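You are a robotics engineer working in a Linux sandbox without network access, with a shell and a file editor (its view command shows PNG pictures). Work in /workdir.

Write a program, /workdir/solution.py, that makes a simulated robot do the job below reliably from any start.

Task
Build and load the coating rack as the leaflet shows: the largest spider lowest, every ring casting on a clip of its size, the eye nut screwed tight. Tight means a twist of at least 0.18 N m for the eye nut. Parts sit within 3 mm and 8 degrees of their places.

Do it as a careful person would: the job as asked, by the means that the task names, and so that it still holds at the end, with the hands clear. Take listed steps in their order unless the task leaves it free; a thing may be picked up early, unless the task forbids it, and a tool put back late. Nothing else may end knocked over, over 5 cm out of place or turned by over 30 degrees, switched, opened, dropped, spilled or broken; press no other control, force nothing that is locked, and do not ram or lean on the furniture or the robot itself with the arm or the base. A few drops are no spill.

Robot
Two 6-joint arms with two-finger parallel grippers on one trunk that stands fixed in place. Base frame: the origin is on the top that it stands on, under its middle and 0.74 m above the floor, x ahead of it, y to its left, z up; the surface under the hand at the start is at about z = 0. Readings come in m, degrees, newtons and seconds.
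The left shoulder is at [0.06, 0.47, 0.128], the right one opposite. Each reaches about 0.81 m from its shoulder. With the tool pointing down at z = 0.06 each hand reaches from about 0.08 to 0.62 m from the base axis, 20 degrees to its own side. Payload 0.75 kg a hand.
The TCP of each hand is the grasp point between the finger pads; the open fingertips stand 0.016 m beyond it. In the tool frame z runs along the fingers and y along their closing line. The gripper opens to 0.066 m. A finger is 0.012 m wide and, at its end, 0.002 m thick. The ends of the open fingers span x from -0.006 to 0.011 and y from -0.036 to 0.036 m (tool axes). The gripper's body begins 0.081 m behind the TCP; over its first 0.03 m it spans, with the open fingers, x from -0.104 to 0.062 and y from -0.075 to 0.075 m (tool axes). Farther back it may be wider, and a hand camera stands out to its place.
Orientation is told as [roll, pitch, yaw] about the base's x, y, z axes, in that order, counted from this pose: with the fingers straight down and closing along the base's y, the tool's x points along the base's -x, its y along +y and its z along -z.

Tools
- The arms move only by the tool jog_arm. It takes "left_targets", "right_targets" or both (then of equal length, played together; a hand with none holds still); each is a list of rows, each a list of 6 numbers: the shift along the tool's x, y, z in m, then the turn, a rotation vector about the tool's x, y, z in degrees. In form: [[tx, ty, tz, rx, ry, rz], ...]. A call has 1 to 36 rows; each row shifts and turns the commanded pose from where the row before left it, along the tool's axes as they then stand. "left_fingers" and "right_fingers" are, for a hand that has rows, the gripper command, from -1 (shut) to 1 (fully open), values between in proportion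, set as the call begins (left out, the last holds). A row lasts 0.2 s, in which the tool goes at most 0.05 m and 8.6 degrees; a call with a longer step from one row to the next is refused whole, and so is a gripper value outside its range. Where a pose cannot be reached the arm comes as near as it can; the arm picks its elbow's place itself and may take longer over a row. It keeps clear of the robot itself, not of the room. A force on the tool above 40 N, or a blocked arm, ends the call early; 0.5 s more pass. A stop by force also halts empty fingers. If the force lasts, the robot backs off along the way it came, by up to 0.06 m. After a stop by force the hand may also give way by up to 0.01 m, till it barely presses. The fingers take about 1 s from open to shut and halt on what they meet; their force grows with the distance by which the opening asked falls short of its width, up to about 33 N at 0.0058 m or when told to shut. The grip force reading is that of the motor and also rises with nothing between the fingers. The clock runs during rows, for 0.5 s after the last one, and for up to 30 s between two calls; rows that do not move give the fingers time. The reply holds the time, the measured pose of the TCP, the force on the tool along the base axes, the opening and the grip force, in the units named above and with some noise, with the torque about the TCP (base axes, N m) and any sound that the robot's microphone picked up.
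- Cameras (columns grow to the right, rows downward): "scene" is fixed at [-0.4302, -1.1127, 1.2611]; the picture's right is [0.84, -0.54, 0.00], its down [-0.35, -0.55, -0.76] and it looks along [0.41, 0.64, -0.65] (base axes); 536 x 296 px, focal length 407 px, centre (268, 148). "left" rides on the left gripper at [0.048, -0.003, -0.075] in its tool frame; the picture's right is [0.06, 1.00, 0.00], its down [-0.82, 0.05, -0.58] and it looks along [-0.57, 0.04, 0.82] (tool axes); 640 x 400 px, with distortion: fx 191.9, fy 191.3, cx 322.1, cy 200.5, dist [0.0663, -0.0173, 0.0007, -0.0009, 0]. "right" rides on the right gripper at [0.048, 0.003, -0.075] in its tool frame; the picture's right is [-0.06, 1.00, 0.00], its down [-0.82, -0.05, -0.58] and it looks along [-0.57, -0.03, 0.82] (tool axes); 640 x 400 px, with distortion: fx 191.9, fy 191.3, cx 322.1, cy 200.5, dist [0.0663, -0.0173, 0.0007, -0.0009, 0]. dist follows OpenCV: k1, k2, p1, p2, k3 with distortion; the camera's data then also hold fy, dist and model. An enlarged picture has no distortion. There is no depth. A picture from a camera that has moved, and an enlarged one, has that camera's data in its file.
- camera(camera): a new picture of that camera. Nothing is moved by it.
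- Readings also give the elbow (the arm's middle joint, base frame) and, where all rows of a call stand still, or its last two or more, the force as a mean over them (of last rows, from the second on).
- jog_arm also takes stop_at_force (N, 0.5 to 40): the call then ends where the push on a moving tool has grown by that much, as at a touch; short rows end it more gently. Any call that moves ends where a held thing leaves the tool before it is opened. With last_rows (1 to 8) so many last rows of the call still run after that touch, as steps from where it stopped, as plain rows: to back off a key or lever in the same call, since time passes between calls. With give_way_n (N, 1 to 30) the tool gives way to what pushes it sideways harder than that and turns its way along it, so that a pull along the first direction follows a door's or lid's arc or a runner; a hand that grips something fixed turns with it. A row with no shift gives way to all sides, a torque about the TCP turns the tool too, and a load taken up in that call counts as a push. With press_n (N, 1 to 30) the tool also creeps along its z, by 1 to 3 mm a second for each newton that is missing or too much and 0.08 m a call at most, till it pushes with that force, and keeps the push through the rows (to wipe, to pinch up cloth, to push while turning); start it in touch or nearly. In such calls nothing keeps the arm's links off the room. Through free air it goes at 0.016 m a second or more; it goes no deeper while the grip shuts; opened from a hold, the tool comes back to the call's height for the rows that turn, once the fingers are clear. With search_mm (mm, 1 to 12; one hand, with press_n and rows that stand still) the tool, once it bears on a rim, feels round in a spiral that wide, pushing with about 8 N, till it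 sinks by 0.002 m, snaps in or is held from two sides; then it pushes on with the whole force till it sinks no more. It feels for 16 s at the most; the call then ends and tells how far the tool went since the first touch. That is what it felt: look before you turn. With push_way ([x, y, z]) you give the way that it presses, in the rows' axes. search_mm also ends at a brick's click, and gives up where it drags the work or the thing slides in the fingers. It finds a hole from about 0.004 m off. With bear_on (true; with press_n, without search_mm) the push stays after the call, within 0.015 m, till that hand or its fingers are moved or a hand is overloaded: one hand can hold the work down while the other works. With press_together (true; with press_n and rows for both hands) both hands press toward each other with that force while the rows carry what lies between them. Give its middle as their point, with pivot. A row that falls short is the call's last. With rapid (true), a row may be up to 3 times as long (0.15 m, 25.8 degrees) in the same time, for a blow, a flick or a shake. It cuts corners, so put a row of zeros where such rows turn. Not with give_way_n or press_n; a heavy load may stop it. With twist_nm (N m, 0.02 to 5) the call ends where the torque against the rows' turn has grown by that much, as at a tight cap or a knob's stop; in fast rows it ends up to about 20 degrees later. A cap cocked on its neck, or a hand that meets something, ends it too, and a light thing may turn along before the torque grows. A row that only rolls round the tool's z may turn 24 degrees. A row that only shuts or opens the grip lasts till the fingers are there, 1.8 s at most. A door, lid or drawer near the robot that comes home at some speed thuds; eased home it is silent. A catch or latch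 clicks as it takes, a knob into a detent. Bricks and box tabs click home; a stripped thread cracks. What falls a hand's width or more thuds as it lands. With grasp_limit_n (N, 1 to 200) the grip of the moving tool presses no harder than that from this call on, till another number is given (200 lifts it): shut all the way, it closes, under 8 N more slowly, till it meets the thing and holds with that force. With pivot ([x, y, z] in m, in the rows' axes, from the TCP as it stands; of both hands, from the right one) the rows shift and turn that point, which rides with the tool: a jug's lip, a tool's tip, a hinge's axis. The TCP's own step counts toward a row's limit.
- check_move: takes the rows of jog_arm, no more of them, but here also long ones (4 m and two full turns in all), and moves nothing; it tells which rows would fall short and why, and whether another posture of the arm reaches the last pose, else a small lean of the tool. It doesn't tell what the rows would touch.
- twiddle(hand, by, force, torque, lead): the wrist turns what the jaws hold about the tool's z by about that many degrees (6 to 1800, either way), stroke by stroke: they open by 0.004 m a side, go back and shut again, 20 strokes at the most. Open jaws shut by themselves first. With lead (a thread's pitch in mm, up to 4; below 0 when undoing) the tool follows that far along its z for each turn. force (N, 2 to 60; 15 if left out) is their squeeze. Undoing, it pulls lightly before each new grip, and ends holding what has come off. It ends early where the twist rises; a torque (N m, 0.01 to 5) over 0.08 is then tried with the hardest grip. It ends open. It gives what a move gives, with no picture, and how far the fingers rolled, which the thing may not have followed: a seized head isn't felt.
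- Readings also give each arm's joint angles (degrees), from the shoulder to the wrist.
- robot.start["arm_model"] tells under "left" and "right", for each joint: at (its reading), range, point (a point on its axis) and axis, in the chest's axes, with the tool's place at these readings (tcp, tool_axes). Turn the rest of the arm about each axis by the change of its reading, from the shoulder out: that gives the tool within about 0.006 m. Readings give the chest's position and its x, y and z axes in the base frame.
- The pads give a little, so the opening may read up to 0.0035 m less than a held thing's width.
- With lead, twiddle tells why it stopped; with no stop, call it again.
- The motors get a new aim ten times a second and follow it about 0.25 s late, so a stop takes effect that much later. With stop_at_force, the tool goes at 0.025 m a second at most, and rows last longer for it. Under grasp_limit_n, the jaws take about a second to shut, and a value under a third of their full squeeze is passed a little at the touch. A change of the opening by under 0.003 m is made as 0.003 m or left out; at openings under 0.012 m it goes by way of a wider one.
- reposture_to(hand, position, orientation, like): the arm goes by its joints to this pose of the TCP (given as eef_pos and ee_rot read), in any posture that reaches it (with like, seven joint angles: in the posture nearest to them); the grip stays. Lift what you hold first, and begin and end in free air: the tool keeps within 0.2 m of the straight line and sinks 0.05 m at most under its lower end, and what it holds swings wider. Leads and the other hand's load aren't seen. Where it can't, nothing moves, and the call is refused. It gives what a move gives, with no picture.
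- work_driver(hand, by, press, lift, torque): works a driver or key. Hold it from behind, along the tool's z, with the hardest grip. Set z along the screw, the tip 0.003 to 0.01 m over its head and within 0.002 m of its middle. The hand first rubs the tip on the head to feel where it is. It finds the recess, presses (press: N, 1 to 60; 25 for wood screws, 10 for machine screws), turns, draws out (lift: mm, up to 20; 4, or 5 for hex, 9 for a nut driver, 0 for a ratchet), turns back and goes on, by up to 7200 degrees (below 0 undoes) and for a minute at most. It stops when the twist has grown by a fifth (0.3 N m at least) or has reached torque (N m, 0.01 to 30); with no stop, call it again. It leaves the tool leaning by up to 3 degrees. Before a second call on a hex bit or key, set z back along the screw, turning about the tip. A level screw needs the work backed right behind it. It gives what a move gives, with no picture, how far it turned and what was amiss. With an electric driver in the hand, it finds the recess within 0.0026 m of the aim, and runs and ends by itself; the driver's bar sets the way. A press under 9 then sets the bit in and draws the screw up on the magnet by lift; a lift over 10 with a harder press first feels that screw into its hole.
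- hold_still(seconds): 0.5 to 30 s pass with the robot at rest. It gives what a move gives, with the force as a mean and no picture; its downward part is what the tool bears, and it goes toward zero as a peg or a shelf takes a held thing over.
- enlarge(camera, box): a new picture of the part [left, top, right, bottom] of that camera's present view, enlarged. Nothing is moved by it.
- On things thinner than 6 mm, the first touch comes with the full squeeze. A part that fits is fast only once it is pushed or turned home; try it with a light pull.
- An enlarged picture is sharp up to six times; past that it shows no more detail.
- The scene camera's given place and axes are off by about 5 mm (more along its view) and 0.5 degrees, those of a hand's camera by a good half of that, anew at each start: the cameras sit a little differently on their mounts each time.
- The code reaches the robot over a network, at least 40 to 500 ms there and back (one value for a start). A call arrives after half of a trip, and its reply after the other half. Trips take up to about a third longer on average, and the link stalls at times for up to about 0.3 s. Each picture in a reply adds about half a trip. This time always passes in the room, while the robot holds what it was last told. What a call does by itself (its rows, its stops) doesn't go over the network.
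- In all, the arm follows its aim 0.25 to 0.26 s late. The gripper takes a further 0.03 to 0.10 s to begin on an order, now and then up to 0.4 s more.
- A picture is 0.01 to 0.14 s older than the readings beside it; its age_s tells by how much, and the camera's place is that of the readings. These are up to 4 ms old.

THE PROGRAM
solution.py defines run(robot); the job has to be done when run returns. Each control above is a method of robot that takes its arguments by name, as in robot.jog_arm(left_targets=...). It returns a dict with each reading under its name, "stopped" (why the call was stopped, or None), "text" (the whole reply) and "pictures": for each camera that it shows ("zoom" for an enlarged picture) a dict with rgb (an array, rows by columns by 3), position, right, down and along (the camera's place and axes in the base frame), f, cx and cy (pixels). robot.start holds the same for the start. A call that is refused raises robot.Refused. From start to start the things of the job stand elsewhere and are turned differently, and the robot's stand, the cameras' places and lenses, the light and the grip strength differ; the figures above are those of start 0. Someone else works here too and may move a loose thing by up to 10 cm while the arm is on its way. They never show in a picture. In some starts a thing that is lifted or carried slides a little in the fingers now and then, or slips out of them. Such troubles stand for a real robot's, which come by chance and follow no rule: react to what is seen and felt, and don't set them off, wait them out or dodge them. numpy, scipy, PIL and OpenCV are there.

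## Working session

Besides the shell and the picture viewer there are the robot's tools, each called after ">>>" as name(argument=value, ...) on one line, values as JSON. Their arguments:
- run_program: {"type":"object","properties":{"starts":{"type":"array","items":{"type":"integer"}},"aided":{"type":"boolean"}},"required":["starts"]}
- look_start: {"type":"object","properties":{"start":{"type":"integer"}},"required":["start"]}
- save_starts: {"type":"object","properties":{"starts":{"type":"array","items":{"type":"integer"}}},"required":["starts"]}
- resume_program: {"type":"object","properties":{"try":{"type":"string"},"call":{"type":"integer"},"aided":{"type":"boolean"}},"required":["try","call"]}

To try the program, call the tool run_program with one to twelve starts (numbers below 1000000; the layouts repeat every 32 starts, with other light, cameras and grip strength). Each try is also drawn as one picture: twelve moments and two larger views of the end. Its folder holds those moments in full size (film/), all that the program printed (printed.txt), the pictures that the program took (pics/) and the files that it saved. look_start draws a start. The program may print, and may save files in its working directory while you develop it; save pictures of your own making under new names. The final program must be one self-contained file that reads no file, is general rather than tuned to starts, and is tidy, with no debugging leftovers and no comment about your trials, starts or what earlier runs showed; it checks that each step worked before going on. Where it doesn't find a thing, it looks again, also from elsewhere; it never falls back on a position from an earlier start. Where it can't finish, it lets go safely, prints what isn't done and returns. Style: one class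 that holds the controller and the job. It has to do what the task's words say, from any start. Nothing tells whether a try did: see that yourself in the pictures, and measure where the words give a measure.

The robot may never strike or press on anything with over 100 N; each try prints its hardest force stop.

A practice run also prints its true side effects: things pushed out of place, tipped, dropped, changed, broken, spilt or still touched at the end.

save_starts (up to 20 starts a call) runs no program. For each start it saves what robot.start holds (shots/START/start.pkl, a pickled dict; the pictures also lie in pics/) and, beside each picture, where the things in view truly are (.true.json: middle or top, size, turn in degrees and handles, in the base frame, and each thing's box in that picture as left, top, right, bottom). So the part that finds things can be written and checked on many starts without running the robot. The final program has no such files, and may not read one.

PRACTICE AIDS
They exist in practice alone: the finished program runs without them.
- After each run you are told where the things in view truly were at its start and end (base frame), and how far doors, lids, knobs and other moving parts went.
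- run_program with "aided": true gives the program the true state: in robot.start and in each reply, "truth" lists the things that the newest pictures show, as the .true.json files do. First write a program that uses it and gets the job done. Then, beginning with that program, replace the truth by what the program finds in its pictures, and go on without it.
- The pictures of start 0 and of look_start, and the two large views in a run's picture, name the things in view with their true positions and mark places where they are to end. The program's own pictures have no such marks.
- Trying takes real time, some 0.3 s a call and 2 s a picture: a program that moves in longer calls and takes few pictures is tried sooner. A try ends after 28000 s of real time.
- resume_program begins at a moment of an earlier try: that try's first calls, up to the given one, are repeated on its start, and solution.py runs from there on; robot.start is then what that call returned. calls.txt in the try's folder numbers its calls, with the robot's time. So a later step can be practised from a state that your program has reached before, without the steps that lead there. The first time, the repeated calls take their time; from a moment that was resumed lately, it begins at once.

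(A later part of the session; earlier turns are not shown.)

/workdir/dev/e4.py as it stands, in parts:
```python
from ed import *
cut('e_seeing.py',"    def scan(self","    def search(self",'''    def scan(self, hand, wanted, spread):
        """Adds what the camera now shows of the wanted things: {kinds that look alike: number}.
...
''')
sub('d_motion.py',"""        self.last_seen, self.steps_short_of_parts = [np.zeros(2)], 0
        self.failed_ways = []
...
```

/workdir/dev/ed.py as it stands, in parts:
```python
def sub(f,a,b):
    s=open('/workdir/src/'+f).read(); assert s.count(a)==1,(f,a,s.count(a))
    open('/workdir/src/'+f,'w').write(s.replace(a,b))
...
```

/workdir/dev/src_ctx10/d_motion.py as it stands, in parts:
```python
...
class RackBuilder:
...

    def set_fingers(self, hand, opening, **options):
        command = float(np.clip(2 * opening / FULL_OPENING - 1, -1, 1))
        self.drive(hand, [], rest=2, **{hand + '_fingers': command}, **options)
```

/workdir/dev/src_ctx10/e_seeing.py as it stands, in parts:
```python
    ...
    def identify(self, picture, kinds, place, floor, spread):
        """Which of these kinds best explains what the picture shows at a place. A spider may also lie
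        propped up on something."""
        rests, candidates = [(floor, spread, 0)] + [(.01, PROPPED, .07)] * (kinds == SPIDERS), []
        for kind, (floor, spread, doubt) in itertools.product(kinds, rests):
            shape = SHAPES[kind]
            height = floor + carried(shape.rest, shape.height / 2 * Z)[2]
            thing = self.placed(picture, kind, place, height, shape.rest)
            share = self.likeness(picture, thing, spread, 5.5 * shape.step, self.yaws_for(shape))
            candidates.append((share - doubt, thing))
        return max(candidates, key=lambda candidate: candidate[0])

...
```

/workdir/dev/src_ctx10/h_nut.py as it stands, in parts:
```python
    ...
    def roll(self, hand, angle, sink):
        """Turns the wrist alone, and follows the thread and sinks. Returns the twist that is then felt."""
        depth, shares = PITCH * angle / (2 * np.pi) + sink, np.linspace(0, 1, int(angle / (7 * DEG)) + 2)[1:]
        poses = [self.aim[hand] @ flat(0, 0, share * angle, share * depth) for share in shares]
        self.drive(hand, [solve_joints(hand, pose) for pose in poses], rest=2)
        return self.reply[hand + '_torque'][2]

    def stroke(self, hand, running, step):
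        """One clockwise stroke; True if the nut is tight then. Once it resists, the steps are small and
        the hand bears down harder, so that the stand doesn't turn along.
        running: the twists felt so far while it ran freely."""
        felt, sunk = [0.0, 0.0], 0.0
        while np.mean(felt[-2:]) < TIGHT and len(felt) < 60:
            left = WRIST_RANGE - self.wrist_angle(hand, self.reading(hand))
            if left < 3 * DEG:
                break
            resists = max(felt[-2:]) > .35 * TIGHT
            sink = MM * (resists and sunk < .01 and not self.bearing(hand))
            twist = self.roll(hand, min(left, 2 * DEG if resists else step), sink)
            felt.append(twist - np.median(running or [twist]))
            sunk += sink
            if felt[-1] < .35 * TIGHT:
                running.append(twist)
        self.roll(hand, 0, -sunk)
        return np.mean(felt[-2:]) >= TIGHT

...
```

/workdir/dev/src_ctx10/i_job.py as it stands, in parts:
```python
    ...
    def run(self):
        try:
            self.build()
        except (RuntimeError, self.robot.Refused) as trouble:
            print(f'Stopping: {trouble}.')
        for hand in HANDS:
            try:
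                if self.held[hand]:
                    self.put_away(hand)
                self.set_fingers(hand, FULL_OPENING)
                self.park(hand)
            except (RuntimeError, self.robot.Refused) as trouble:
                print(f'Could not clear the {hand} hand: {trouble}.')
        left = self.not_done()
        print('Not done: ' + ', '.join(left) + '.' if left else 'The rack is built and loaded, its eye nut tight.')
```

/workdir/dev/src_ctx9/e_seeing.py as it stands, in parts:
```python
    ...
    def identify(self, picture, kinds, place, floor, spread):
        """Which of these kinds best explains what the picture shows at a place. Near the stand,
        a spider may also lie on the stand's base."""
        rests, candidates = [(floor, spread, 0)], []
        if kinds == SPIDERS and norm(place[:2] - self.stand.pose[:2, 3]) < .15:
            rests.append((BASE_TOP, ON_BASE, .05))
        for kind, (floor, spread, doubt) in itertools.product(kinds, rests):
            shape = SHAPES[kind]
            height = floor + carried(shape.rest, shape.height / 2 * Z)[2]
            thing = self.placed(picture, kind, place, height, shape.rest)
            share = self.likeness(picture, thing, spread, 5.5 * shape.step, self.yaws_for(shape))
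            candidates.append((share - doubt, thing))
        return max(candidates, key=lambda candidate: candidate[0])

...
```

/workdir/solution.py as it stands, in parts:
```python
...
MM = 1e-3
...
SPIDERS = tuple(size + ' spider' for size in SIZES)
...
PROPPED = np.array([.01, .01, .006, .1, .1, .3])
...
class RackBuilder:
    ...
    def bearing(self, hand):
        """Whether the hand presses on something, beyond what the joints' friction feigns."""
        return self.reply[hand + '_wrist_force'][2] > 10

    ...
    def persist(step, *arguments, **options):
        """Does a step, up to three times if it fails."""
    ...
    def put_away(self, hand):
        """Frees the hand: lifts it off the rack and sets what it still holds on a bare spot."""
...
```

View /workdir/view/a.png

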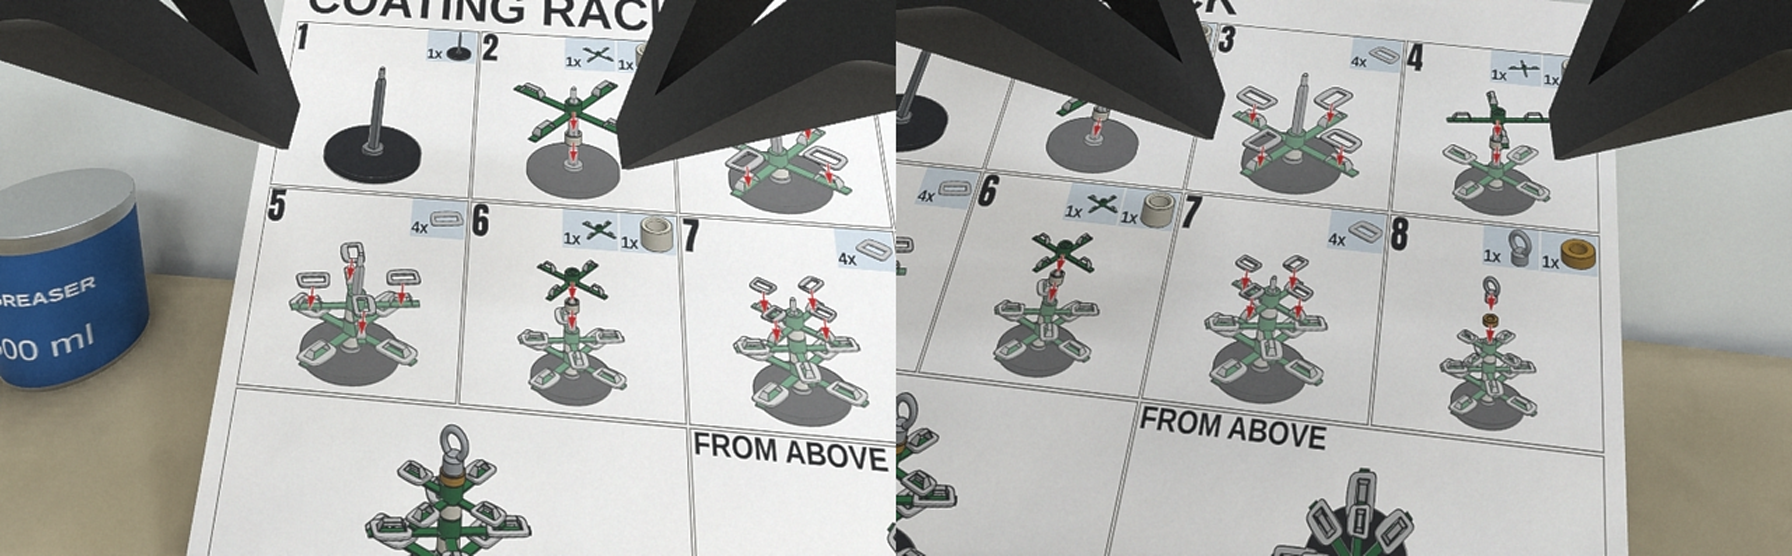

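```bash
cd /workdir/dev; python3 - <<'P'
from ed import *
s=open('/workdir/src/i_job.py').read()
s=s.replace("except (RuntimeError, self.robot.Refused) as trouble:","except (RuntimeError, ValueError, self.robot.Refused) as trouble:")
open('/workdir/src/i_job.py','w').write(s)
sub('h_nut.py','"""Turns the wrist alone, and follows the thread and sinks. Returns the twist that is then felt."""','"""Turns the wrist alone, going down by the thread\'s lead and by `sink`. Returns the twist then felt."""')
sub('h_nut.py',"sink = MM * (resists and sunk < .01 and not self.bearing(hand))","sink = MM if resists and sunk < 10 * MM and not self.bearing(hand) else 0.0")
sub('e_seeing.py',"""        rests, candidates = [(floor, spread, 0)] + [(.01, PROPPED, .07)] * (kinds == SPIDERS), []
""","""        rests, candidates = [(floor, spread, 0)], []
        if kinds == SPIDERS:
            rests.append((10 * MM, PROPPED, .07))
""")
P
cd /workdir; dev/build.sh; python3 - <<'P'
import ast,re,collections
src=open('/workdir/solution.py').read(); t=ast.parse(src)
words=collections.Counter(re.findall(r'[A-Za-z_][A-Za-z_0-9]*',src))
names=set()
for n in ast.walk(t):
    if isinstance(n,(ast.FunctionDef,ast.ClassDef)): names.add(n.name)
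    if isinstance(n,(ast.Import,ast.ImportFrom)): names|={a.asname or a.name for a in n.names}
for n in t.body:
    if isinstance(n,ast.Assign):
        for x in ast.walk(n.targets[0]):
            if isinstance(x,ast.Name): names.add(x.id)
print('unused',[n for n in names if words[n]<2])
print('long',[(i,len(l)) for i,l in enumerate(src.split('\n'),1) if len(l)>119])
print('classes',[n.name for n in t.body if isinstance(n,ast.ClassDef)])
P
grep -n -i -E "truth|open\(|pickle|debug|trial|start [0-9]|earlier|runs?\b" solution.py; grep -n "print(" solution.py; grep -n -B3 -A1 "^# -----\|^    # -----" solution.py | grep -v "^--" | cut -c1-110 | head -80
```

```text
unused ['__init__']
long []
classes ['RackBuilder']
1673:        """Runs the nut down in half turns until it is tight."""
1759:    def run(self):
1776:def run(robot):
1777:    RackBuilder(robot).run()
1172:                print(f'Trying again: {trouble}.')
1392:                print(f'While looking: {trouble}.')
1705:                print(f'Looking again: no hand can bring the {kinds[0]} from where it was seen.')
1717:                print(f'Trying again: {trouble}.')
1763:            print(f'Stopping: {trouble}.')
1771:                print(f'Could not clear the {hand} hand: {trouble}.')
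1773:        print('Not done: ' + ', '.join(left) + '.' if left else 'The rack is built and loaded, its eye nut tight.')
19-X, Y, Z = np.eye(3)
20-
21-
22:# ---------------------------------------------------------------- poses (4 x 4 matrices)
23-
68-    return norm(a[:2, 3] - b[:2, 3])
69-
70-
71:# ---------------------------------------------------------------- the arms
72-
183-    return min(gaps.min(initial=1.0), arm.min(), floor.min())
184-
185-
186:# ---------------------------------------------------------------- shapes of the things (mm)
187-# An outline is a table of samples: place, direction along the edge, direction outward, the
422-MAST = np.vstack([beads((0, 0, 0), (0, 0, .06), .055), beads((0, 0, .06), (-.02, 0, .4), .035)])
423-# The room's walls, just beyond the table's far and left edges, as huge balls placed from the stand.
424-WALLS = np.array([(100.43, 0, 0, 100), (0, 100.72, 0, 100)])
425:# ---------------------------------------------------------------- fitting outlines to pictures
426-
575-    return best[1]
576-
577-
578:# ---------------------------------------------------------------- the controller and the job
579-
638-        self.nut_tight = False
639-        self.random = np.random.default_rng(1)
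640-
641:    # ------------------------------------------------------------ where the arms are
642-
674-        """Whether the hand presses on something, beyond what the joints' friction feigns."""
675-        return self.reply[hand + '_wrist_force'][2] > 10
676-
677:    # ------------------------------------------------------------ moving
678-
810-        command = float(np.clip(2 * opening / FULL_OPENING - 1, -1, 1))
811-        self.drive(hand, [], rest=2, **{hand + '_fingers': command}, **options)
812-
813:    # ------------------------------------------------------------ seeing
814-
1056-                    return
1057-        raise RuntimeError('could not see how the post is turned')
1058-
1059:    # ------------------------------------------------------------ calibration
1060-
1188-        self.persist(self.find_post_turn, self.nearer_hand())
1189-        self.persist(self.search, HANDS[::-1], LAID_OUT)
1190-
1191:    # ------------------------------------------------------------ planning
1192-
1348-        reach = SIZES[spider.kind.split()[0]][1] * MM
1349-        return (spider.pose if pose is None else pose) @ turn(Z, arm * np.pi / 2) @ shift(reach, 0, RING_
1350-
1351:    # ------------------------------------------------------------ keeping track of things
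1352-
1478-        off = inv(seat) @ seen
1479-        return norm(off[:2, 3]) < 4 * MM and abs(off[2, 3]) < 5 * MM and off[2, 2] > np.cos(10 * DEG)
1480-
1481:    # ------------------------------------------------------------ picking and placing
1482-
1610-        self.glide(hand, shift(z=3 * MM) @ spot @ inv(thing.grip), stop_at_force=10)
1611-        self.release(hand, spot, HOVER)
1612-
1613:    # ------------------------------------------------------------ screwing
1614-
1690-                return
1691-        raise RuntimeError('the eye nut does not get tight')
1692-
1693:    # ------------------------------------------------------------ the job
1694-
```

```bash
cd /workdir; grep -n "set_fingers(" src/*.py | grep "=" | head; cd dev; python3 - <<'P'
from ed import *
open('/workdir/src/b_shapes.py','a').write('\n\n')
sub('i_job.py',"                    self.put_away(hand)\n","                    self.persist(self.put_away, hand)\n")
sub('d_motion.py',"def set_fingers(self, hand, opening, **options):","def set_fingers(self, hand, opening):")
sub('d_motion.py',"**{hand + '_fingers': command}, **options)","**{hand + '_fingers': command})")
P
cd /workdir; dev/build.sh; sed -n 420,430p solution.py | cut -c1-100; python3 -c "
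import importlib.util,sys
s=importlib.util.spec_from_file_location('s','/workdir/solution.py'); m=importlib.util.module_from_spec(s); s.loader.exec_module(m); print('ok',len(m.SHAPES))"; rm -rf __pycache__; cp -r src dev/src_final1; md5sum solution.py
```

```text
# The room that the loaded rack will take.
RACK_ROOM = MM * np.vstack([hoop(SIZES[size][0] - 14, 42 + 36 * tier, 14) for tier, size in enumerat
MAST = np.vstack([beads((0, 0, 0), (0, 0, .06), .055), beads((0, 0, .06), (-.02, 0, .4), .035)])
# The room's walls, just beyond the table's far and left edges, as huge balls placed from the stand.
WALLS = np.array([(100.43, 0, 0, 100), (0, 100.72, 0, 100)])


# ---------------------------------------------------------------- fitting outlines to pictures

def project(picture, points):
    """Pixels of points that are given in the camera's frame."""
ok 16
4bb0d3f9a77de3855a785f1666baa950  solution.py
```

>>> run_program(starts=[101,105,110,115,120,125,130,135,140,145,150,155], aided=false)

```text
start 101: the program ran to its end; ended at 1755 s after 895 calls; force stops 0; side effects: none; picture: runs/052_start101/film.png
truly, at the start (base frame, m): spacer middle [0.438, -0.493, 0.008], turned 179.0 degrees; large spider middle [0.285, -0.275, 0.01], turned -45.0 degrees; large ring casting middle [0.174, 0.282, 0.023], turned 13.0 degrees; large ring casting middle [0.189, 0.218, 0.023], turned 13.0 degrees; large ring casting middle [0.204, 0.154, 0.023], turned 13.0 degrees; large ring casting middle [0.219, 0.09, 0.023], turned 13.0 degrees; spacer middle [0.464, -0.376, 0.008], turned -87.0 degrees; medium spider middle [0.27, -0.445, 0.01], turned -45.0 degrees; medium ring casting middle [0.25, 0.3, 0.023], turned 13.0 degrees; medium ring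 casting middle [0.265, 0.236, 0.023], turned 13.0 degrees; medium ring casting middle [0.28, 0.172, 0.023], turned 13.0 degrees; medium ring casting middle [0.295, 0.107, 0.023], turned 13.0 degrees; spacer middle [0.453, -0.55, 0.008], turned 163.0 degrees; small spider middle [0.521, -0.242, 0.01], turned -38.0 degrees; small ring casting middle [0.316, 0.315, 0.023], turned 13.0 degrees; small ring casting middle [0.331, 0.251, 0.023], turned 13.0 degrees
truly, at the end (base frame, m): spacer middle [0.31, -0.043, 0.098], turned -67.0 degrees; large spider middle [0.309, -0.043, 0.044], turned 176.0 degrees; large ring casting middle [0.313, 0.032, 0.039], turned 85.0 degrees; large ring casting middle [0.235, -0.039, 0.039], turned 175.0 degrees; large ring casting middle [0.384, -0.047, 0.039], turned -4.0 degrees; large ring casting middle [0.305, -0.117, 0.039], turned -94.0 degrees; spacer middle [0.309, -0.042, 0.026], turned -36.0 degrees; medium spider middle [0.309, -0.043, 0.08], turned -140.0 degrees; medium ring casting middle [0.356, -0.002, 0.075], turned 40.0 degrees; medium ring casting middle [0.269, 0.004, 0.075], turned 129.0 degrees; medium ring casting middle [0.262, -0.084, 0.075], turned -141.0 degrees; medium ring casting middle [0.35, -0.09, 0.075], turned -50.0 degrees; spacer middle [0.309, -0.043, 0.062], turned -55.0 degrees; small spider middle [0.309, -0.043, 0.116], turned -7.0 degrees; small ring casting middle [0.26, -0.038, 0.111], turned 171.0 degrees; small ring casting middle [0.359, -0.047, 0.111], turned -7.0 degrees
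Trying again: the spacer is not where it was.
The rack is built and loaded, its eye nut tight.

start 105: the program ran to its end; ended at 1442 s after 815 calls; force stops 0; side effects: none; picture: runs/052_start105/film.png
truly, at the start (base frame, m): spacer middle [0.487, -0.295, 0.008], turned -115.0 degrees; large spider middle [0.285, -0.175, 0.01], turned -45.0 degrees; large ring casting middle [0.303, 0.463, 0.023], turned -18.0 degrees; large ring casting middle [0.282, 0.401, 0.023], turned -18.0 degrees; large ring casting middle [0.262, 0.338, 0.023], turned -18.0 degrees; large ring casting middle [0.241, 0.275, 0.023], turned -18.0 degrees; spacer middle [0.395, -0.333, 0.008], turned -90.0 degrees; medium spider middle [0.245, -0.368, 0.01], turned -42.0 degrees; medium ring casting middle [0.377, 0.439, 0.023], turned -18.0 degrees; medium ring casting middle [0.356, 0.376, 0.023], turned -18.0 degrees; medium ring casting middle [0.336, 0.314, 0.023], turned -18.0 degrees; medium ring casting middle [0.315, 0.251, 0.023], turned -18.0 degrees; spacer middle [0.366, -0.526, 0.008], turned 66.0 degrees; small spider middle [0.445, -0.155, 0.01], turned -45.0 degrees; small ring casting middle [0.441, 0.418, 0.023], turned -18.0 degrees; small ring casting middle [0.421, 0.355, 0.023], turned -18.0 degrees
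truly, at the end (base frame, m): spacer middle [0.31, 0.062, 0.098], turned 135.0 degrees; large spider middle [0.31, 0.062, 0.044], turned -90.0 degrees; large ring casting middle [0.384, 0.064, 0.039], turned 0.0 degrees; large ring casting middle [0.308, 0.137, 0.039], turned 90.0 degrees; large ring casting middle [0.234, 0.06, 0.039], turned 180.0 degrees; large ring casting middle [0.312, -0.014, 0.039], turned -90.0 degrees; spacer middle [0.31, 0.062, 0.062], turned -3.0 degrees; medium spider middle [0.31, 0.062, 0.08], turned 134.0 degrees; medium ring casting middle [0.266, 0.017, 0.075], turned -136.0 degrees; medium ring casting middle [0.355, 0.018, 0.075], turned -46.0 degrees; medium ring casting middle [0.354, 0.106, 0.075], turned 43.0 degrees; medium ring casting middle [0.266, 0.105, 0.075], turned 134.0 degrees; spacer middle [0.31, 0.062, 0.026], turned 10.0 degrees; small spider middle [0.31, 0.062, 0.116], turned -2.0 degrees; small ring casting middle [0.26, 0.062, 0.111], turned 179.0 degrees; small ring casting middle [0.31, 0.011, 0.111], turned -91.0 degrees
Trying again: the spacer is not where it was.
The rack is built and loaded, its eye nut tight.

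start 110: the program ran to its end; ended at 1939 s after 1046 calls; force stops 0; side effects: none; picture: runs/052_start110/film.png
truly, at the start (base frame, m): spacer middle [0.463, 0.008, 0.008], turned 53.0 degrees; large spider middle [0.269, -0.273, 0.01], turned -38.0 degrees; large ring casting middle [0.211, 0.313, 0.023], turned -8.0 degrees; large ring casting middle [0.202, 0.248, 0.023], turned -8.0 degrees; large ring casting middle [0.193, 0.182, 0.023], turned -8.0 degrees; large ring casting middle [0.184, 0.117, 0.023], turned -8.0 degrees; spacer middle [0.457, -0.439, 0.008], turned 134.0 degrees; medium spider middle [0.252, -0.564, 0.01], turned 167.0 degrees; medium ring casting middle [0.288, 0.302, 0.023], turned -8.0 degrees; medium ring casting middle [0.279, 0.237, 0.023], turned -8.0 degrees; medium ring casting middle [0.27, 0.171, 0.023], turned -8.0 degrees; medium ring casting middle [0.261, 0.106, 0.023], turned -8.0 degrees; spacer middle [0.401, -0.459, 0.008], turned -20.0 degrees; small spider middle [0.445, -0.255, 0.01], turned -45.0 degrees; small ring casting middle [0.356, 0.293, 0.023], turned -8.0 degrees; small ring casting middle [0.347, 0.227, 0.023], turned -8.0 degrees
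truly, at the end (base frame, m): spacer middle [0.31, -0.042, 0.098], turned 104.0 degrees; large spider middle [0.31, -0.042, 0.044], turned 178.0 degrees; large ring casting middle [0.235, -0.041, 0.039], turned 177.0 degrees; large ring casting middle [0.311, 0.033, 0.039], turned -93.0 degrees; large ring casting middle [0.385, -0.042, 0.039], turned -2.0 degrees; large ring casting middle [0.309, -0.116, 0.039], turned -92.0 degrees; spacer middle [0.31, -0.042, 0.026], turned 10.0 degrees; medium spider middle [0.31, -0.042, 0.08], turned 133.0 degrees; medium ring casting middle [0.353, -0.086, 0.075], turned -47.0 degrees; medium ring casting middle [0.354, 0.002, 0.075], turned 42.0 degrees; medium ring casting middle [0.266, -0.085, 0.075], turned -137.0 degrees; medium ring casting middle [0.267, 0.003, 0.075], turned 132.0 degrees; spacer middle [0.31, -0.041, 0.062], turned -147.0 degrees; small spider middle [0.31, -0.042, 0.116], turned 87.0 degrees; small ring casting middle [0.26, -0.04, 0.111], turned 176.0 degrees; small ring casting middle [0.36, -0.044, 0.111], turned -3.0 degrees
Trying again: the large ring is not where it was.
Trying again: the left arm was stopped on its way.
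Trying again: the small ring is not in the fingers.
Trying again: the left arm was stopped on its way.
Looking again: no hand can bring the small ring from where it was seen.
The rack is built and loaded, its eye nut tight.

start 115: the program ran to its end; ended at 1671 s after 844 calls; force stops 0; side effects: none; picture: runs/052_start115/film.png
truly, at the start (base frame, m): spacer middle [0.386, -0.349, 0.008], turned 72.0 degrees; large spider middle [0.285, -0.075, 0.01], turned -45.0 degrees; large ring casting middle [0.223, 0.542, 0.023], turned 22.0 degrees; large ring casting middle [0.249, 0.481, 0.023], turned 22.0 degrees; large ring casting middle [0.274, 0.42, 0.023], turned 22.0 degrees; large ring casting middle [0.299, 0.359, 0.023], turned 22.0 degrees; spacer middle [0.597, -0.136, 0.008], turned -64.0 degrees; medium spider middle [0.142, -0.259, 0.01], turned -74.0 degrees; medium ring casting middle [0.296, 0.572, 0.023], turned 22.0 degrees; medium ring casting middle [0.321, 0.511, 0.023], turned 22.0 degrees; medium ring casting middle [0.346, 0.45, 0.023], turned 22.0 degrees; medium ring casting middle [0.371, 0.389, 0.023], turned 22.0 degrees; spacer middle [0.379, -0.259, 0.008], turned -119.0 degrees; small spider middle [0.445, -0.055, 0.01], turned -45.0 degrees; small ring casting middle [0.358, 0.598, 0.023], turned 22.0 degrees; small ring casting middle [0.384, 0.537, 0.023], turned 22.0 degrees
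truly, at the end (base frame, m): spacer middle [0.312, 0.16, 0.026], turned -26.0 degrees; large spider middle [0.312, 0.159, 0.044], turned -2.0 degrees; large ring casting middle [0.387, 0.158, 0.039], turned -3.0 degrees; large ring casting middle [0.314, 0.234, 0.039], turned 87.0 degrees; large ring casting middle [0.238, 0.16, 0.039], turned 178.0 degrees; large ring casting middle [0.311, 0.083, 0.039], turned -92.0 degrees; spacer middle [0.312, 0.159, 0.098], turned 78.0 degrees; medium spider middle [0.312, 0.159, 0.08], turned -139.0 degrees; medium ring casting middle [0.355, 0.113, 0.075], turned -49.0 degrees; medium ring casting middle [0.358, 0.2, 0.075], turned 41.0 degrees; medium ring casting middle [0.267, 0.116, 0.075], turned -139.0 degrees; medium ring casting middle [0.271, 0.204, 0.075], turned 131.0 degrees; spacer middle [0.312, 0.159, 0.062], turned 170.0 degrees; small spider middle [0.313, 0.159, 0.116], turned -95.0 degrees; small ring casting middle [0.363, 0.156, 0.111], turned -5.0 degrees; small ring casting middle [0.315, 0.209, 0.111], turned 86.0 degrees
The rack is built and loaded, its eye nut tight.

start 120: the program ran to its end; ended at 1546 s after 830 calls; force stops 0; side effects: none; picture: runs/052_start120/film.png
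truly, at the start (base frame, m): spacer middle [0.399, -0.392, 0.008], turned -96.0 degrees; large spider middle [0.285, -0.275, 0.01], turned -45.0 degrees; large ring casting middle [0.196, 0.339, 0.023], turned -25.0 degrees; large ring casting middle [0.168, 0.279, 0.023], turned -25.0 degrees; large ring casting middle [0.14, 0.22, 0.023], turned -25.0 degrees; large ring casting middle [0.112, 0.16, 0.023], turned -25.0 degrees; spacer middle [0.496, -0.381, 0.008], turned -72.0 degrees; medium spider middle [0.27, -0.445, 0.01], turned -45.0 degrees; medium ring casting middle [0.266, 0.306, 0.023], turned -25.0 degrees; medium ring casting middle [0.238, 0.246, 0.023], turned -25.0 degrees; medium ring casting middle [0.21, 0.186, 0.023], turned -25.0 degrees; medium ring casting middle [0.182, 0.127, 0.023], turned -25.0 degrees; spacer middle [0.477, -0.551, 0.008], turned -98.0 degrees; small spider middle [0.445, -0.255, 0.01], turned -45.0 degrees; small ring casting middle [0.328, 0.277, 0.023], turned -25.0 degrees; small ring casting middle [0.3, 0.217, 0.023], turned -25.0 degrees
truly, at the end (base frame, m): spacer middle [0.308, -0.04, 0.026], turned -64.0 degrees; large spider middle [0.308, -0.041, 0.044], turned 88.0 degrees; large ring casting middle [0.309, 0.034, 0.039], turned 87.0 degrees; large ring casting middle [0.383, -0.042, 0.039], turned -2.0 degrees; large ring casting middle [0.307, -0.116, 0.039], turned -92.0 degrees; large ring casting middle [0.233, -0.04, 0.039], turned 177.0 degrees; spacer middle [0.308, -0.041, 0.098], turned 74.0 degrees; medium spider middle [0.308, -0.041, 0.08], turned 132.0 degrees; medium ring casting middle [0.35, -0.086, 0.075], turned -48.0 degrees; medium ring casting middle [0.353, 0.001,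 0.075], turned 42.0 degrees; medium ring casting middle [0.263, -0.083, 0.075], turned -138.0 degrees; medium ring casting middle [0.266, 0.004, 0.075], turned 132.0 degrees; spacer middle [0.308, -0.04, 0.062], turned -118.0 degrees; small spider middle [0.308, -0.041, 0.116], turned -4.0 degrees; small ring casting middle [0.31, 0.009, 0.111], turned 87.0 degrees; small ring casting middle [0.258, -0.038, 0.111], turned 177.0 degrees
The rack is built and loaded, its eye nut tight.

start 125: the program ran to its end; ended at 1536 s after 789 calls; force stops 0; side effects: none; picture: runs/052_start125/film.png
truly, at the start (base frame, m): spacer middle [0.574, -0.282, 0.008], turned -112.0 degrees; large spider middle [0.285, -0.175, 0.01], turned -45.0 degrees; large ring casting middle [0.258, 0.487, 0.023], turned 9.0 degrees; large ring casting middle [0.268, 0.421, 0.023], turned 9.0 degrees; large ring casting middle [0.279, 0.356, 0.023], turned 9.0 degrees; large ring casting middle [0.289, 0.291, 0.023], turned 9.0 degrees; spacer middle [0.494, -0.331, 0.008], turned -81.0 degrees; medium spider middle [0.249, -0.374, 0.01], turned -67.0 degrees; medium ring casting middle [0.335, 0.499, 0.023], turned 9.0 degrees; medium ring casting middle [0.345, 0.433, 0.023], turned 9.0 degrees; medium ring casting middle [0.356, 0.368, 0.023], turned 9.0 degrees; medium ring casting middle [0.366, 0.303, 0.023], turned 9.0 degrees; spacer middle [0.419, -0.448, 0.008], turned -6.0 degrees; small spider middle [0.445, -0.155, 0.01], turned -45.0 degrees; small ring casting middle [0.402, 0.509, 0.023], turned 9.0 degrees; small ring casting middle [0.413, 0.444, 0.023], turned 9.0 degrees
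truly, at the end (base frame, m): spacer middle [0.309, 0.061, 0.026], turned -68.0 degrees; large spider middle [0.31, 0.061, 0.044], turned -90.0 degrees; large ring casting middle [0.385, 0.063, 0.039], turned 0.0 degrees; large ring casting middle [0.309, 0.136, 0.039], turned 89.0 degrees; large ring casting middle [0.235, 0.06, 0.039], turned 180.0 degrees; large ring casting middle [0.311, -0.014, 0.039], turned -91.0 degrees; spacer middle [0.309, 0.061, 0.062], turned 26.0 degrees; medium spider middle [0.309, 0.061, 0.08], turned 133.0 degrees; medium ring casting middle [0.265, 0.018, 0.075], turned -138.0 degrees; medium ring casting middle [0.353, 0.017, 0.075], turned -47.0 degrees; medium ring casting middle [0.354, 0.105, 0.075], turned 42.0 degrees; medium ring casting middle [0.266, 0.106, 0.075], turned 132.0 degrees; spacer middle [0.309, 0.061, 0.098], turned -75.0 degrees; small spider middle [0.31, 0.062, 0.116], turned -2.0 degrees; small ring casting middle [0.36, 0.062, 0.111], turned -3.0 degrees; small ring casting middle [0.31, 0.112, 0.111], turned 88.0 degrees
Trying again: the right arm was stopped on its way.
The rack is built and loaded, its eye nut tight.

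start 130: the program ran to its end; ended at 2033 s after 1026 calls; force stops 0; side effects: none; picture: runs/052_start130/film.png
truly, at the start (base frame, m): spacer middle [0.437, -0.401, 0.008], turned -100.0 degrees; large spider middle [0.285, -0.275, 0.01], turned -45.0 degrees; large ring casting middle [0.116, 0.269, 0.023], turned 31.0 degrees; large ring casting middle [0.15, 0.213, 0.023], turned 31.0 degrees; large ring casting middle [0.184, 0.156, 0.023], turned 31.0 degrees; large ring casting middle [0.218, 0.099, 0.023], turned 31.0 degrees; spacer middle [0.465, -0.447, 0.008], turned -64.0 degrees; medium spider middle [0.26, -0.487, 0.01], turned -59.0 degrees; medium ring casting middle [0.217, 0.253, 0.023], turned 31.0 degrees; medium ring casting middle [0.251, 0.196, 0.023], turned 31.0 degrees; medium ring casting middle [0.285, 0.139, 0.023], turned 31.0 degrees; spacer middle [0.427, -0.547, 0.008], turned -128.0 degrees; small spider middle [0.444, -0.255, 0.01], turned -45.0 degrees; small ring casting middle [0.241, 0.344, 0.023], turned 31.0 degrees; small ring casting middle [0.275, 0.287, 0.023], turned 31.0 degrees; small ring casting middle [0.31, 0.231, 0.023], turned 31.0 degrees
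truly, at the end (base frame, m): spacer middle [0.307, -0.049, 0.062], turned -171.0 degrees; large spider middle [0.308, -0.048, 0.044], turned 86.0 degrees; large ring casting middle [0.383, -0.052, 0.039], turned -4.0 degrees; large ring casting middle [0.304, -0.123, 0.039], turned -94.0 degrees; large ring casting middle [0.233, -0.045, 0.039], turned 176.0 degrees; large ring casting middle [0.311, 0.026, 0.039], turned 86.0 degrees; spacer middle [0.307, -0.049, 0.098], turned 80.0 degrees; medium spider middle [0.308, -0.049, 0.08], turned 130.0 degrees; medium ring casting middle [0.354, -0.008, 0.075], turned 39.0 degrees; medium ring casting middle [0.348, -0.095, 0.075], turned -50.0 degrees; medium ring casting middle [0.267, -0.002, 0.075], turned 130.0 degrees; medium ring casting middle [0.262, -0.09, 0.075], turned -140.0 degrees; spacer middle [0.307, -0.049, 0.026], turned -61.0 degrees; small spider middle [0.307, -0.049, 0.116], turned -7.0 degrees; small ring casting middle [0.358, -0.054, 0.111], turned -6.0 degrees; small ring casting middle [0.302, -0.099, 0.111], turned -96.0 degrees
Trying again: the medium ring is not where it was.
Trying again: the small ring is not in the fingers.
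Trying again: the medium ring is not in the fingers.
Trying again: the fingers do not get down round the lying nut.
Trying again: the fingers do not get down round the lying nut.
The rack is built and loaded, its eye nut tight.

start 135: the program ran to its end; ended at 1620 s after 806 calls; force stops 0; side effects: none; picture: runs/052_start135/film.png
truly, at the start (base frame, m): spacer middle [0.411, -0.5, 0.008], turned -77.0 degrees; large spider middle [0.285, -0.375, 0.01], turned -45.0 degrees; large ring casting middle [0.128, 0.227, 0.023], turned -3.0 degrees; large ring casting middle [0.124, 0.161, 0.023], turned -3.0 degrees; large ring casting middle [0.121, 0.096, 0.023], turned -3.0 degrees; large ring casting middle [0.117, 0.03, 0.023], turned -3.0 degrees; spacer middle [0.466, -0.587, 0.008], turned -82.0 degrees; medium spider middle [0.241, -0.528, 0.01], turned -52.0 degrees; medium ring casting middle [0.206, 0.223, 0.023], turned -3.0 degrees; medium ring casting middle [0.202, 0.157, 0.023], turned -3.0 degrees; medium ring casting middle [0.198, 0.091, 0.023], turned -3.0 degrees; medium ring casting middle [0.195, 0.025, 0.023], turned -3.0 degrees; spacer middle [0.439, -0.629, 0.008], turned -95.0 degrees; small spider middle [0.445, -0.355, 0.01], turned -45.0 degrees; small ring casting middle [0.274, 0.218, 0.023], turned -3.0 degrees; small ring casting middle [0.27, 0.153, 0.023], turned -3.0 degrees
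truly, at the end (base frame, m): spacer middle [0.31, -0.14, 0.098], turned 134.0 degrees; large spider middle [0.31, -0.14, 0.044], turned 89.0 degrees; large ring casting middle [0.31, -0.066, 0.039], turned 89.0 degrees; large ring casting middle [0.386, -0.14, 0.039], turned -2.0 degrees; large ring casting middle [0.311, -0.215, 0.039], turned -91.0 degrees; large ring casting middle [0.235, -0.141, 0.039], turned 179.0 degrees; spacer middle [0.311, -0.141, 0.062], turned 166.0 degrees; medium spider middle [0.31, -0.14, 0.08], turned 133.0 degrees; medium ring casting middle [0.355, -0.097, 0.075], turned 43.0 degrees; medium ring casting middle [0.267, -0.096, 0.075], turned 133.0 degrees; medium ring casting middle [0.353, -0.185, 0.075], turned -47.0 degrees; medium ring casting middle [0.267, -0.183, 0.075], turned -137.0 degrees; spacer middle [0.31, -0.139, 0.026], turned -37.0 degrees; small spider middle [0.31, -0.14, 0.116], turned 87.0 degrees; small ring casting middle [0.36, -0.141, 0.111], turned -2.0 degrees; small ring casting middle [0.309, -0.189, 0.111], turned -92.0 degrees
The rack is built and loaded, its eye nut tight.

start 140: the program ran to its end; ended at 1728 s after 937 calls; force stops 0; side effects: none; picture: runs/052_start140/film.png
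truly, at the start (base frame, m): spacer middle [0.483, -0.335, 0.008], turned -179.0 degrees; large spider middle [0.285, -0.075, 0.01], turned -45.0 degrees; large ring casting middle [0.217, 0.54, 0.023], turned -6.0 degrees; large ring casting middle [0.21, 0.474, 0.023], turned -6.0 degrees; large ring casting middle [0.202, 0.408, 0.023], turned -6.0 degrees; large ring casting middle [0.195, 0.343, 0.023], turned -6.0 degrees; spacer middle [0.398, -0.355, 0.008], turned 67.0 degrees; medium spider middle [0.241, -0.275, 0.01], turned -47.0 degrees; medium ring casting middle [0.294, 0.531, 0.023], turned -6.0 degrees; medium ring casting middle [0.287, 0.465, 0.023], turned -6.0 degrees; medium ring casting middle [0.28, 0.4, 0.023], turned -6.0 degrees; medium ring casting middle [0.273, 0.334, 0.023], turned -6.0 degrees; spacer middle [0.666, -0.122, 0.008], turned -152.0 degrees; small spider middle [0.437, -0.055, 0.01], turned -43.0 degrees; small ring casting middle [0.362, 0.523, 0.023], turned -6.0 degrees; small ring casting middle [0.355, 0.458, 0.023], turned -6.0 degrees
truly, at the end (base frame, m): spacer middle [0.31, 0.159, 0.062], turned -4.0 degrees; large spider middle [0.311, 0.159, 0.044], turned -2.0 degrees; large ring casting middle [0.385, 0.159, 0.039], turned -2.0 degrees; large ring casting middle [0.311, 0.234, 0.039], turned 88.0 degrees; large ring casting middle [0.236, 0.16, 0.039], turned 178.0 degrees; large ring casting middle [0.31, 0.084, 0.039], turned -92.0 degrees; spacer middle [0.311, 0.159, 0.026], turned 22.0 degrees; medium spider middle [0.31, 0.16, 0.08], turned 132.0 degrees; medium ring casting middle [0.266, 0.117, 0.075], turned -139.0 degrees; medium ring casting middle [0.353, 0.115, 0.075], turned -48.0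 degrees; medium ring casting middle [0.355, 0.203, 0.075], turned 43.0 degrees; medium ring casting middle [0.267, 0.205, 0.075], turned 131.0 degrees; spacer middle [0.31, 0.159, 0.098], turned -125.0 degrees; small spider middle [0.311, 0.159, 0.116], turned -94.0 degrees; small ring casting middle [0.308, 0.109, 0.111], turned -95.0 degrees; small ring casting middle [0.361, 0.156, 0.111], turned -4.0 degrees
Trying again: the spacer is not where it was.
Trying again: the small ring does not go over its clip.
Trying again: the right arm was stopped on its way.
The rack is built and loaded, its eye nut tight.

start 145: the program ran to its end; ended at 1561 s after 791 calls; force stops 0; side effects: none; picture: runs/052_start145/film.png
truly, at the start (base frame, m): spacer middle [0.396, -0.203, 0.008], turned -88.0 degrees; large spider middle [0.285, -0.075, 0.01], turned -45.0 degrees; large ring casting middle [0.219, 0.543, 0.023], turned 4.0 degrees; large ring casting middle [0.223, 0.477, 0.023], turned 4.0 degrees; large ring casting middle [0.228, 0.411, 0.023], turned 4.0 degrees; large ring casting middle [0.232, 0.346, 0.023], turned 4.0 degrees; spacer middle [0.481, -0.283, 0.008], turned 175.0 degrees; medium spider middle [0.24, -0.272, 0.01], turned -49.0 degrees; medium ring casting middle [0.297, 0.548, 0.023], turned 4.0 degrees; medium ring casting middle [0.301, 0.482, 0.023], turned 4.0 degrees; medium ring casting middle [0.305, 0.416, 0.023], turned 4.0 degrees; medium ring casting middle [0.31, 0.35, 0.023], turned 4.0 degrees; spacer middle [0.404, -0.365, 0.008], turned -109.0 degrees; small spider middle [0.445, -0.055, 0.01], turned -45.0 degrees; small ring casting middle [0.365, 0.552, 0.023], turned 4.0 degrees; small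 ring casting middle [0.369, 0.486, 0.023], turned 4.0 degrees
truly, at the end (base frame, m): spacer middle [0.311, 0.159, 0.062], turned 37.0 degrees; large spider middle [0.311, 0.159, 0.044], turned -1.0 degrees; large ring casting middle [0.312, 0.234, 0.039], turned 88.0 degrees; large ring casting middle [0.236, 0.16, 0.039], turned 178.0 degrees; large ring casting middle [0.311, 0.084, 0.039], turned -92.0 degrees; large ring casting middle [0.387, 0.159, 0.039], turned -1.0 degrees; spacer middle [0.311, 0.159, 0.098], turned 174.0 degrees; medium spider middle [0.311, 0.159, 0.08], turned -138.0 degrees; medium ring casting middle [0.354, 0.115, 0.075], turned -48.0 degrees; medium ring casting middle [0.356, 0.203, 0.075], turned 42.0 degrees; medium ring casting middle [0.266, 0.117, 0.075], turned -139.0 degrees; medium ring casting middle [0.268, 0.205, 0.075], turned 131.0 degrees; spacer middle [0.312, 0.159, 0.026], turned -57.0 degrees; small spider middle [0.311, 0.159, 0.116], turned -4.0 degrees; small ring casting middle [0.262, 0.161, 0.111], turned 176.0 degrees; small ring casting middle [0.309, 0.109, 0.111], turned -94.0 degrees
The rack is built and loaded, its eye nut tight.

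start 150: the program ran to its end; ended at 1700 s after 830 calls; force stops 0; side effects: none; picture: runs/052_start150/film.png
truly, at the start (base frame, m): spacer middle [0.416, -0.343, 0.008], turned -92.0 degrees; large spider middle [0.285, -0.225, 0.01], turned -45.0 degrees; large ring casting middle [0.258, 0.364, 0.023], turned 2.0 degrees; large ring casting middle [0.26, 0.298, 0.023], turned 2.0 degrees; large ring casting middle [0.262, 0.232, 0.023], turned 2.0 degrees; large ring casting middle [0.264, 0.166, 0.023], turned 2.0 degrees; spacer middle [0.475, -0.498, 0.008], turned 2.0 degrees; medium spider middle [0.257, -0.441, 0.01], turned -61.0 degrees; medium ring casting middle [0.336, 0.366, 0.023], turned 2.0 degrees; medium ring casting middle [0.338, 0.3, 0.023], turned 2.0 degrees; medium ring casting middle [0.34, 0.234, 0.023], turned 2.0 degrees; medium ring casting middle [0.342, 0.168, 0.023], turned 2.0 degrees; spacer middle [0.407, -0.482, 0.008], turned -94.0 degrees; small spider middle [0.445, -0.205, 0.01], turned -45.0 degrees; small ring casting middle [0.406, 0.301, 0.023], turned 2.0 degrees; small ring casting middle [0.408, 0.235, 0.023], turned 2.0 degrees
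truly, at the end (base frame, m): spacer middle [0.311, 0.012, 0.098], turned 73.0 degrees; large spider middle [0.311, 0.012, 0.044], turned -102.0 degrees; large ring casting middle [0.325, 0.086, 0.039], turned 78.0 degrees; large ring casting middle [0.237, 0.027, 0.039], turned 167.0 degrees; large ring casting middle [0.297, -0.061, 0.039], turned -103.0 degrees; large ring casting middle [0.384, -0.002, 0.039], turned -12.0 degrees; spacer middle [0.311, 0.013, 0.062], turned 138.0 degrees; medium spider middle [0.311, 0.012, 0.08], turned -147.0 degrees; medium ring casting middle [0.362, 0.047, 0.075], turned 33.0 degrees; medium ring casting middle [0.259, -0.022, 0.075], turned -147.0 degrees; medium ring casting middle [0.276, 0.063, 0.075], turned 121.0 degrees; medium ring casting middle [0.345, -0.04, 0.075], turned -58.0 degrees; spacer middle [0.311, 0.012, 0.026], turned -75.0 degrees; small spider middle [0.311, 0.012, 0.116], turned 76.0 degrees; small ring casting middle [0.262, 0.023, 0.111], turned 166.0 degrees; small ring casting middle [0.36, 0.0, 0.111], turned -13.0 degrees
Trying again: the right arm was stopped on its way.
The rack is built and loaded, its eye nut tight.

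start 155: the program ran to its end; ended at 1883 s after 970 calls; force stops 0; side effects: none; picture: runs/052_start155/film.png
truly, at the start (base frame, m): spacer middle [0.49, -0.573, 0.008], turned 170.0 degrees; large spider middle [0.285, -0.375, 0.01], turned -45.0 degrees; large ring casting middle [0.188, 0.293, 0.023], turned -8.0 degrees; large ring casting middle [0.179, 0.227, 0.023], turned -8.0 degrees; large ring casting middle [0.169, 0.162, 0.023], turned -8.0 degrees; large ring casting middle [0.16, 0.097, 0.023], turned -8.0 degrees; spacer middle [0.395, -0.533, 0.008], turned -90.0 degrees; medium spider middle [0.244, -0.586, 0.01], turned -49.0 degrees; medium ring casting middle [0.265, 0.281, 0.023], turned -8.0 degrees; medium ring casting middle [0.256, 0.216, 0.023], turned -8.0 degrees; medium ring casting middle [0.246, 0.151, 0.023], turned -8.0 degrees; medium ring casting middle [0.237, 0.085, 0.023], turned -8.0 degrees; spacer middle [0.629, -0.462, 0.008], turned 56.0 degrees; small spider middle [0.445, -0.355, 0.01], turned -45.0 degrees; small ring casting middle [0.332, 0.272, 0.023], turned -8.0 degrees; small ring casting middle [0.323, 0.206, 0.023], turned -8.0 degrees
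truly, at the end (base frame, m): spacer middle [0.31, -0.14, 0.098], turned -12.0 degrees; large spider middle [0.31, -0.14, 0.044], turned 89.0 degrees; large ring casting middle [0.309, -0.065, 0.039], turned 89.0 degrees; large ring casting middle [0.384, -0.139, 0.039], turned -1.0 degrees; large ring casting middle [0.31, -0.215, 0.039], turned -91.0 degrees; large ring casting middle [0.235, -0.141, 0.039], turned 179.0 degrees; spacer middle [0.309, -0.141, 0.062], turned 124.0 degrees; medium spider middle [0.31, -0.14, 0.08], turned 133.0 degrees; medium ring casting middle [0.354, -0.097, 0.075], turned 43.0 degrees; medium ring casting middle [0.266, -0.096, 0.075], turned 133.0 degrees; medium ring casting middle [0.354, -0.185, 0.075], turned 132.0 degrees; medium ring casting middle [0.266, -0.185, 0.075], turned -137.0 degrees; spacer middle [0.31, -0.14, 0.026], turned 121.0 degrees; small spider middle [0.309, -0.14, 0.116], turned 178.0 degrees; small ring casting middle [0.309, -0.19, 0.111], turned -92.0 degrees; small ring casting middle [0.359, -0.141, 0.111], turned -2.0 degrees
Trying again: the fingers do not get down round the spacer.
Trying again: the large spider is not where it was.
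Trying again: the right arm was stopped on its way.
Trying again: the lying nut is not in the fingers.
Trying again: the lying nut is not in the fingers.
The rack is built and loaded, its eye nut tight.
```

```bash
cd /workdir; ls runs/052_start110 runs/052_start110/film; ls runs/052_start110/pics | tail -5; tail -3 runs/052_start110/calls.txt | cut -c1-300
```

```text
runs/052_start110:
calls.txt
film
film.png
pics
printed.txt
solution.py

runs/052_start110/film:
00_0s.png
01_61s.png
02_106s.png
03_184s.png
04_323s.png
05_446s.png
06_695s.png
07_917s.png
08_1134s.png
09_1395s.png
10_1633s.png
11_1939s.png
979_zoom.png
983_zoom.json
983_zoom.png
998_zoom.json
998_zoom.png
1044 1932.2 s jog_arm
1045 1933.1 s jog_arm
1046 1939.2 s jog_arm
```

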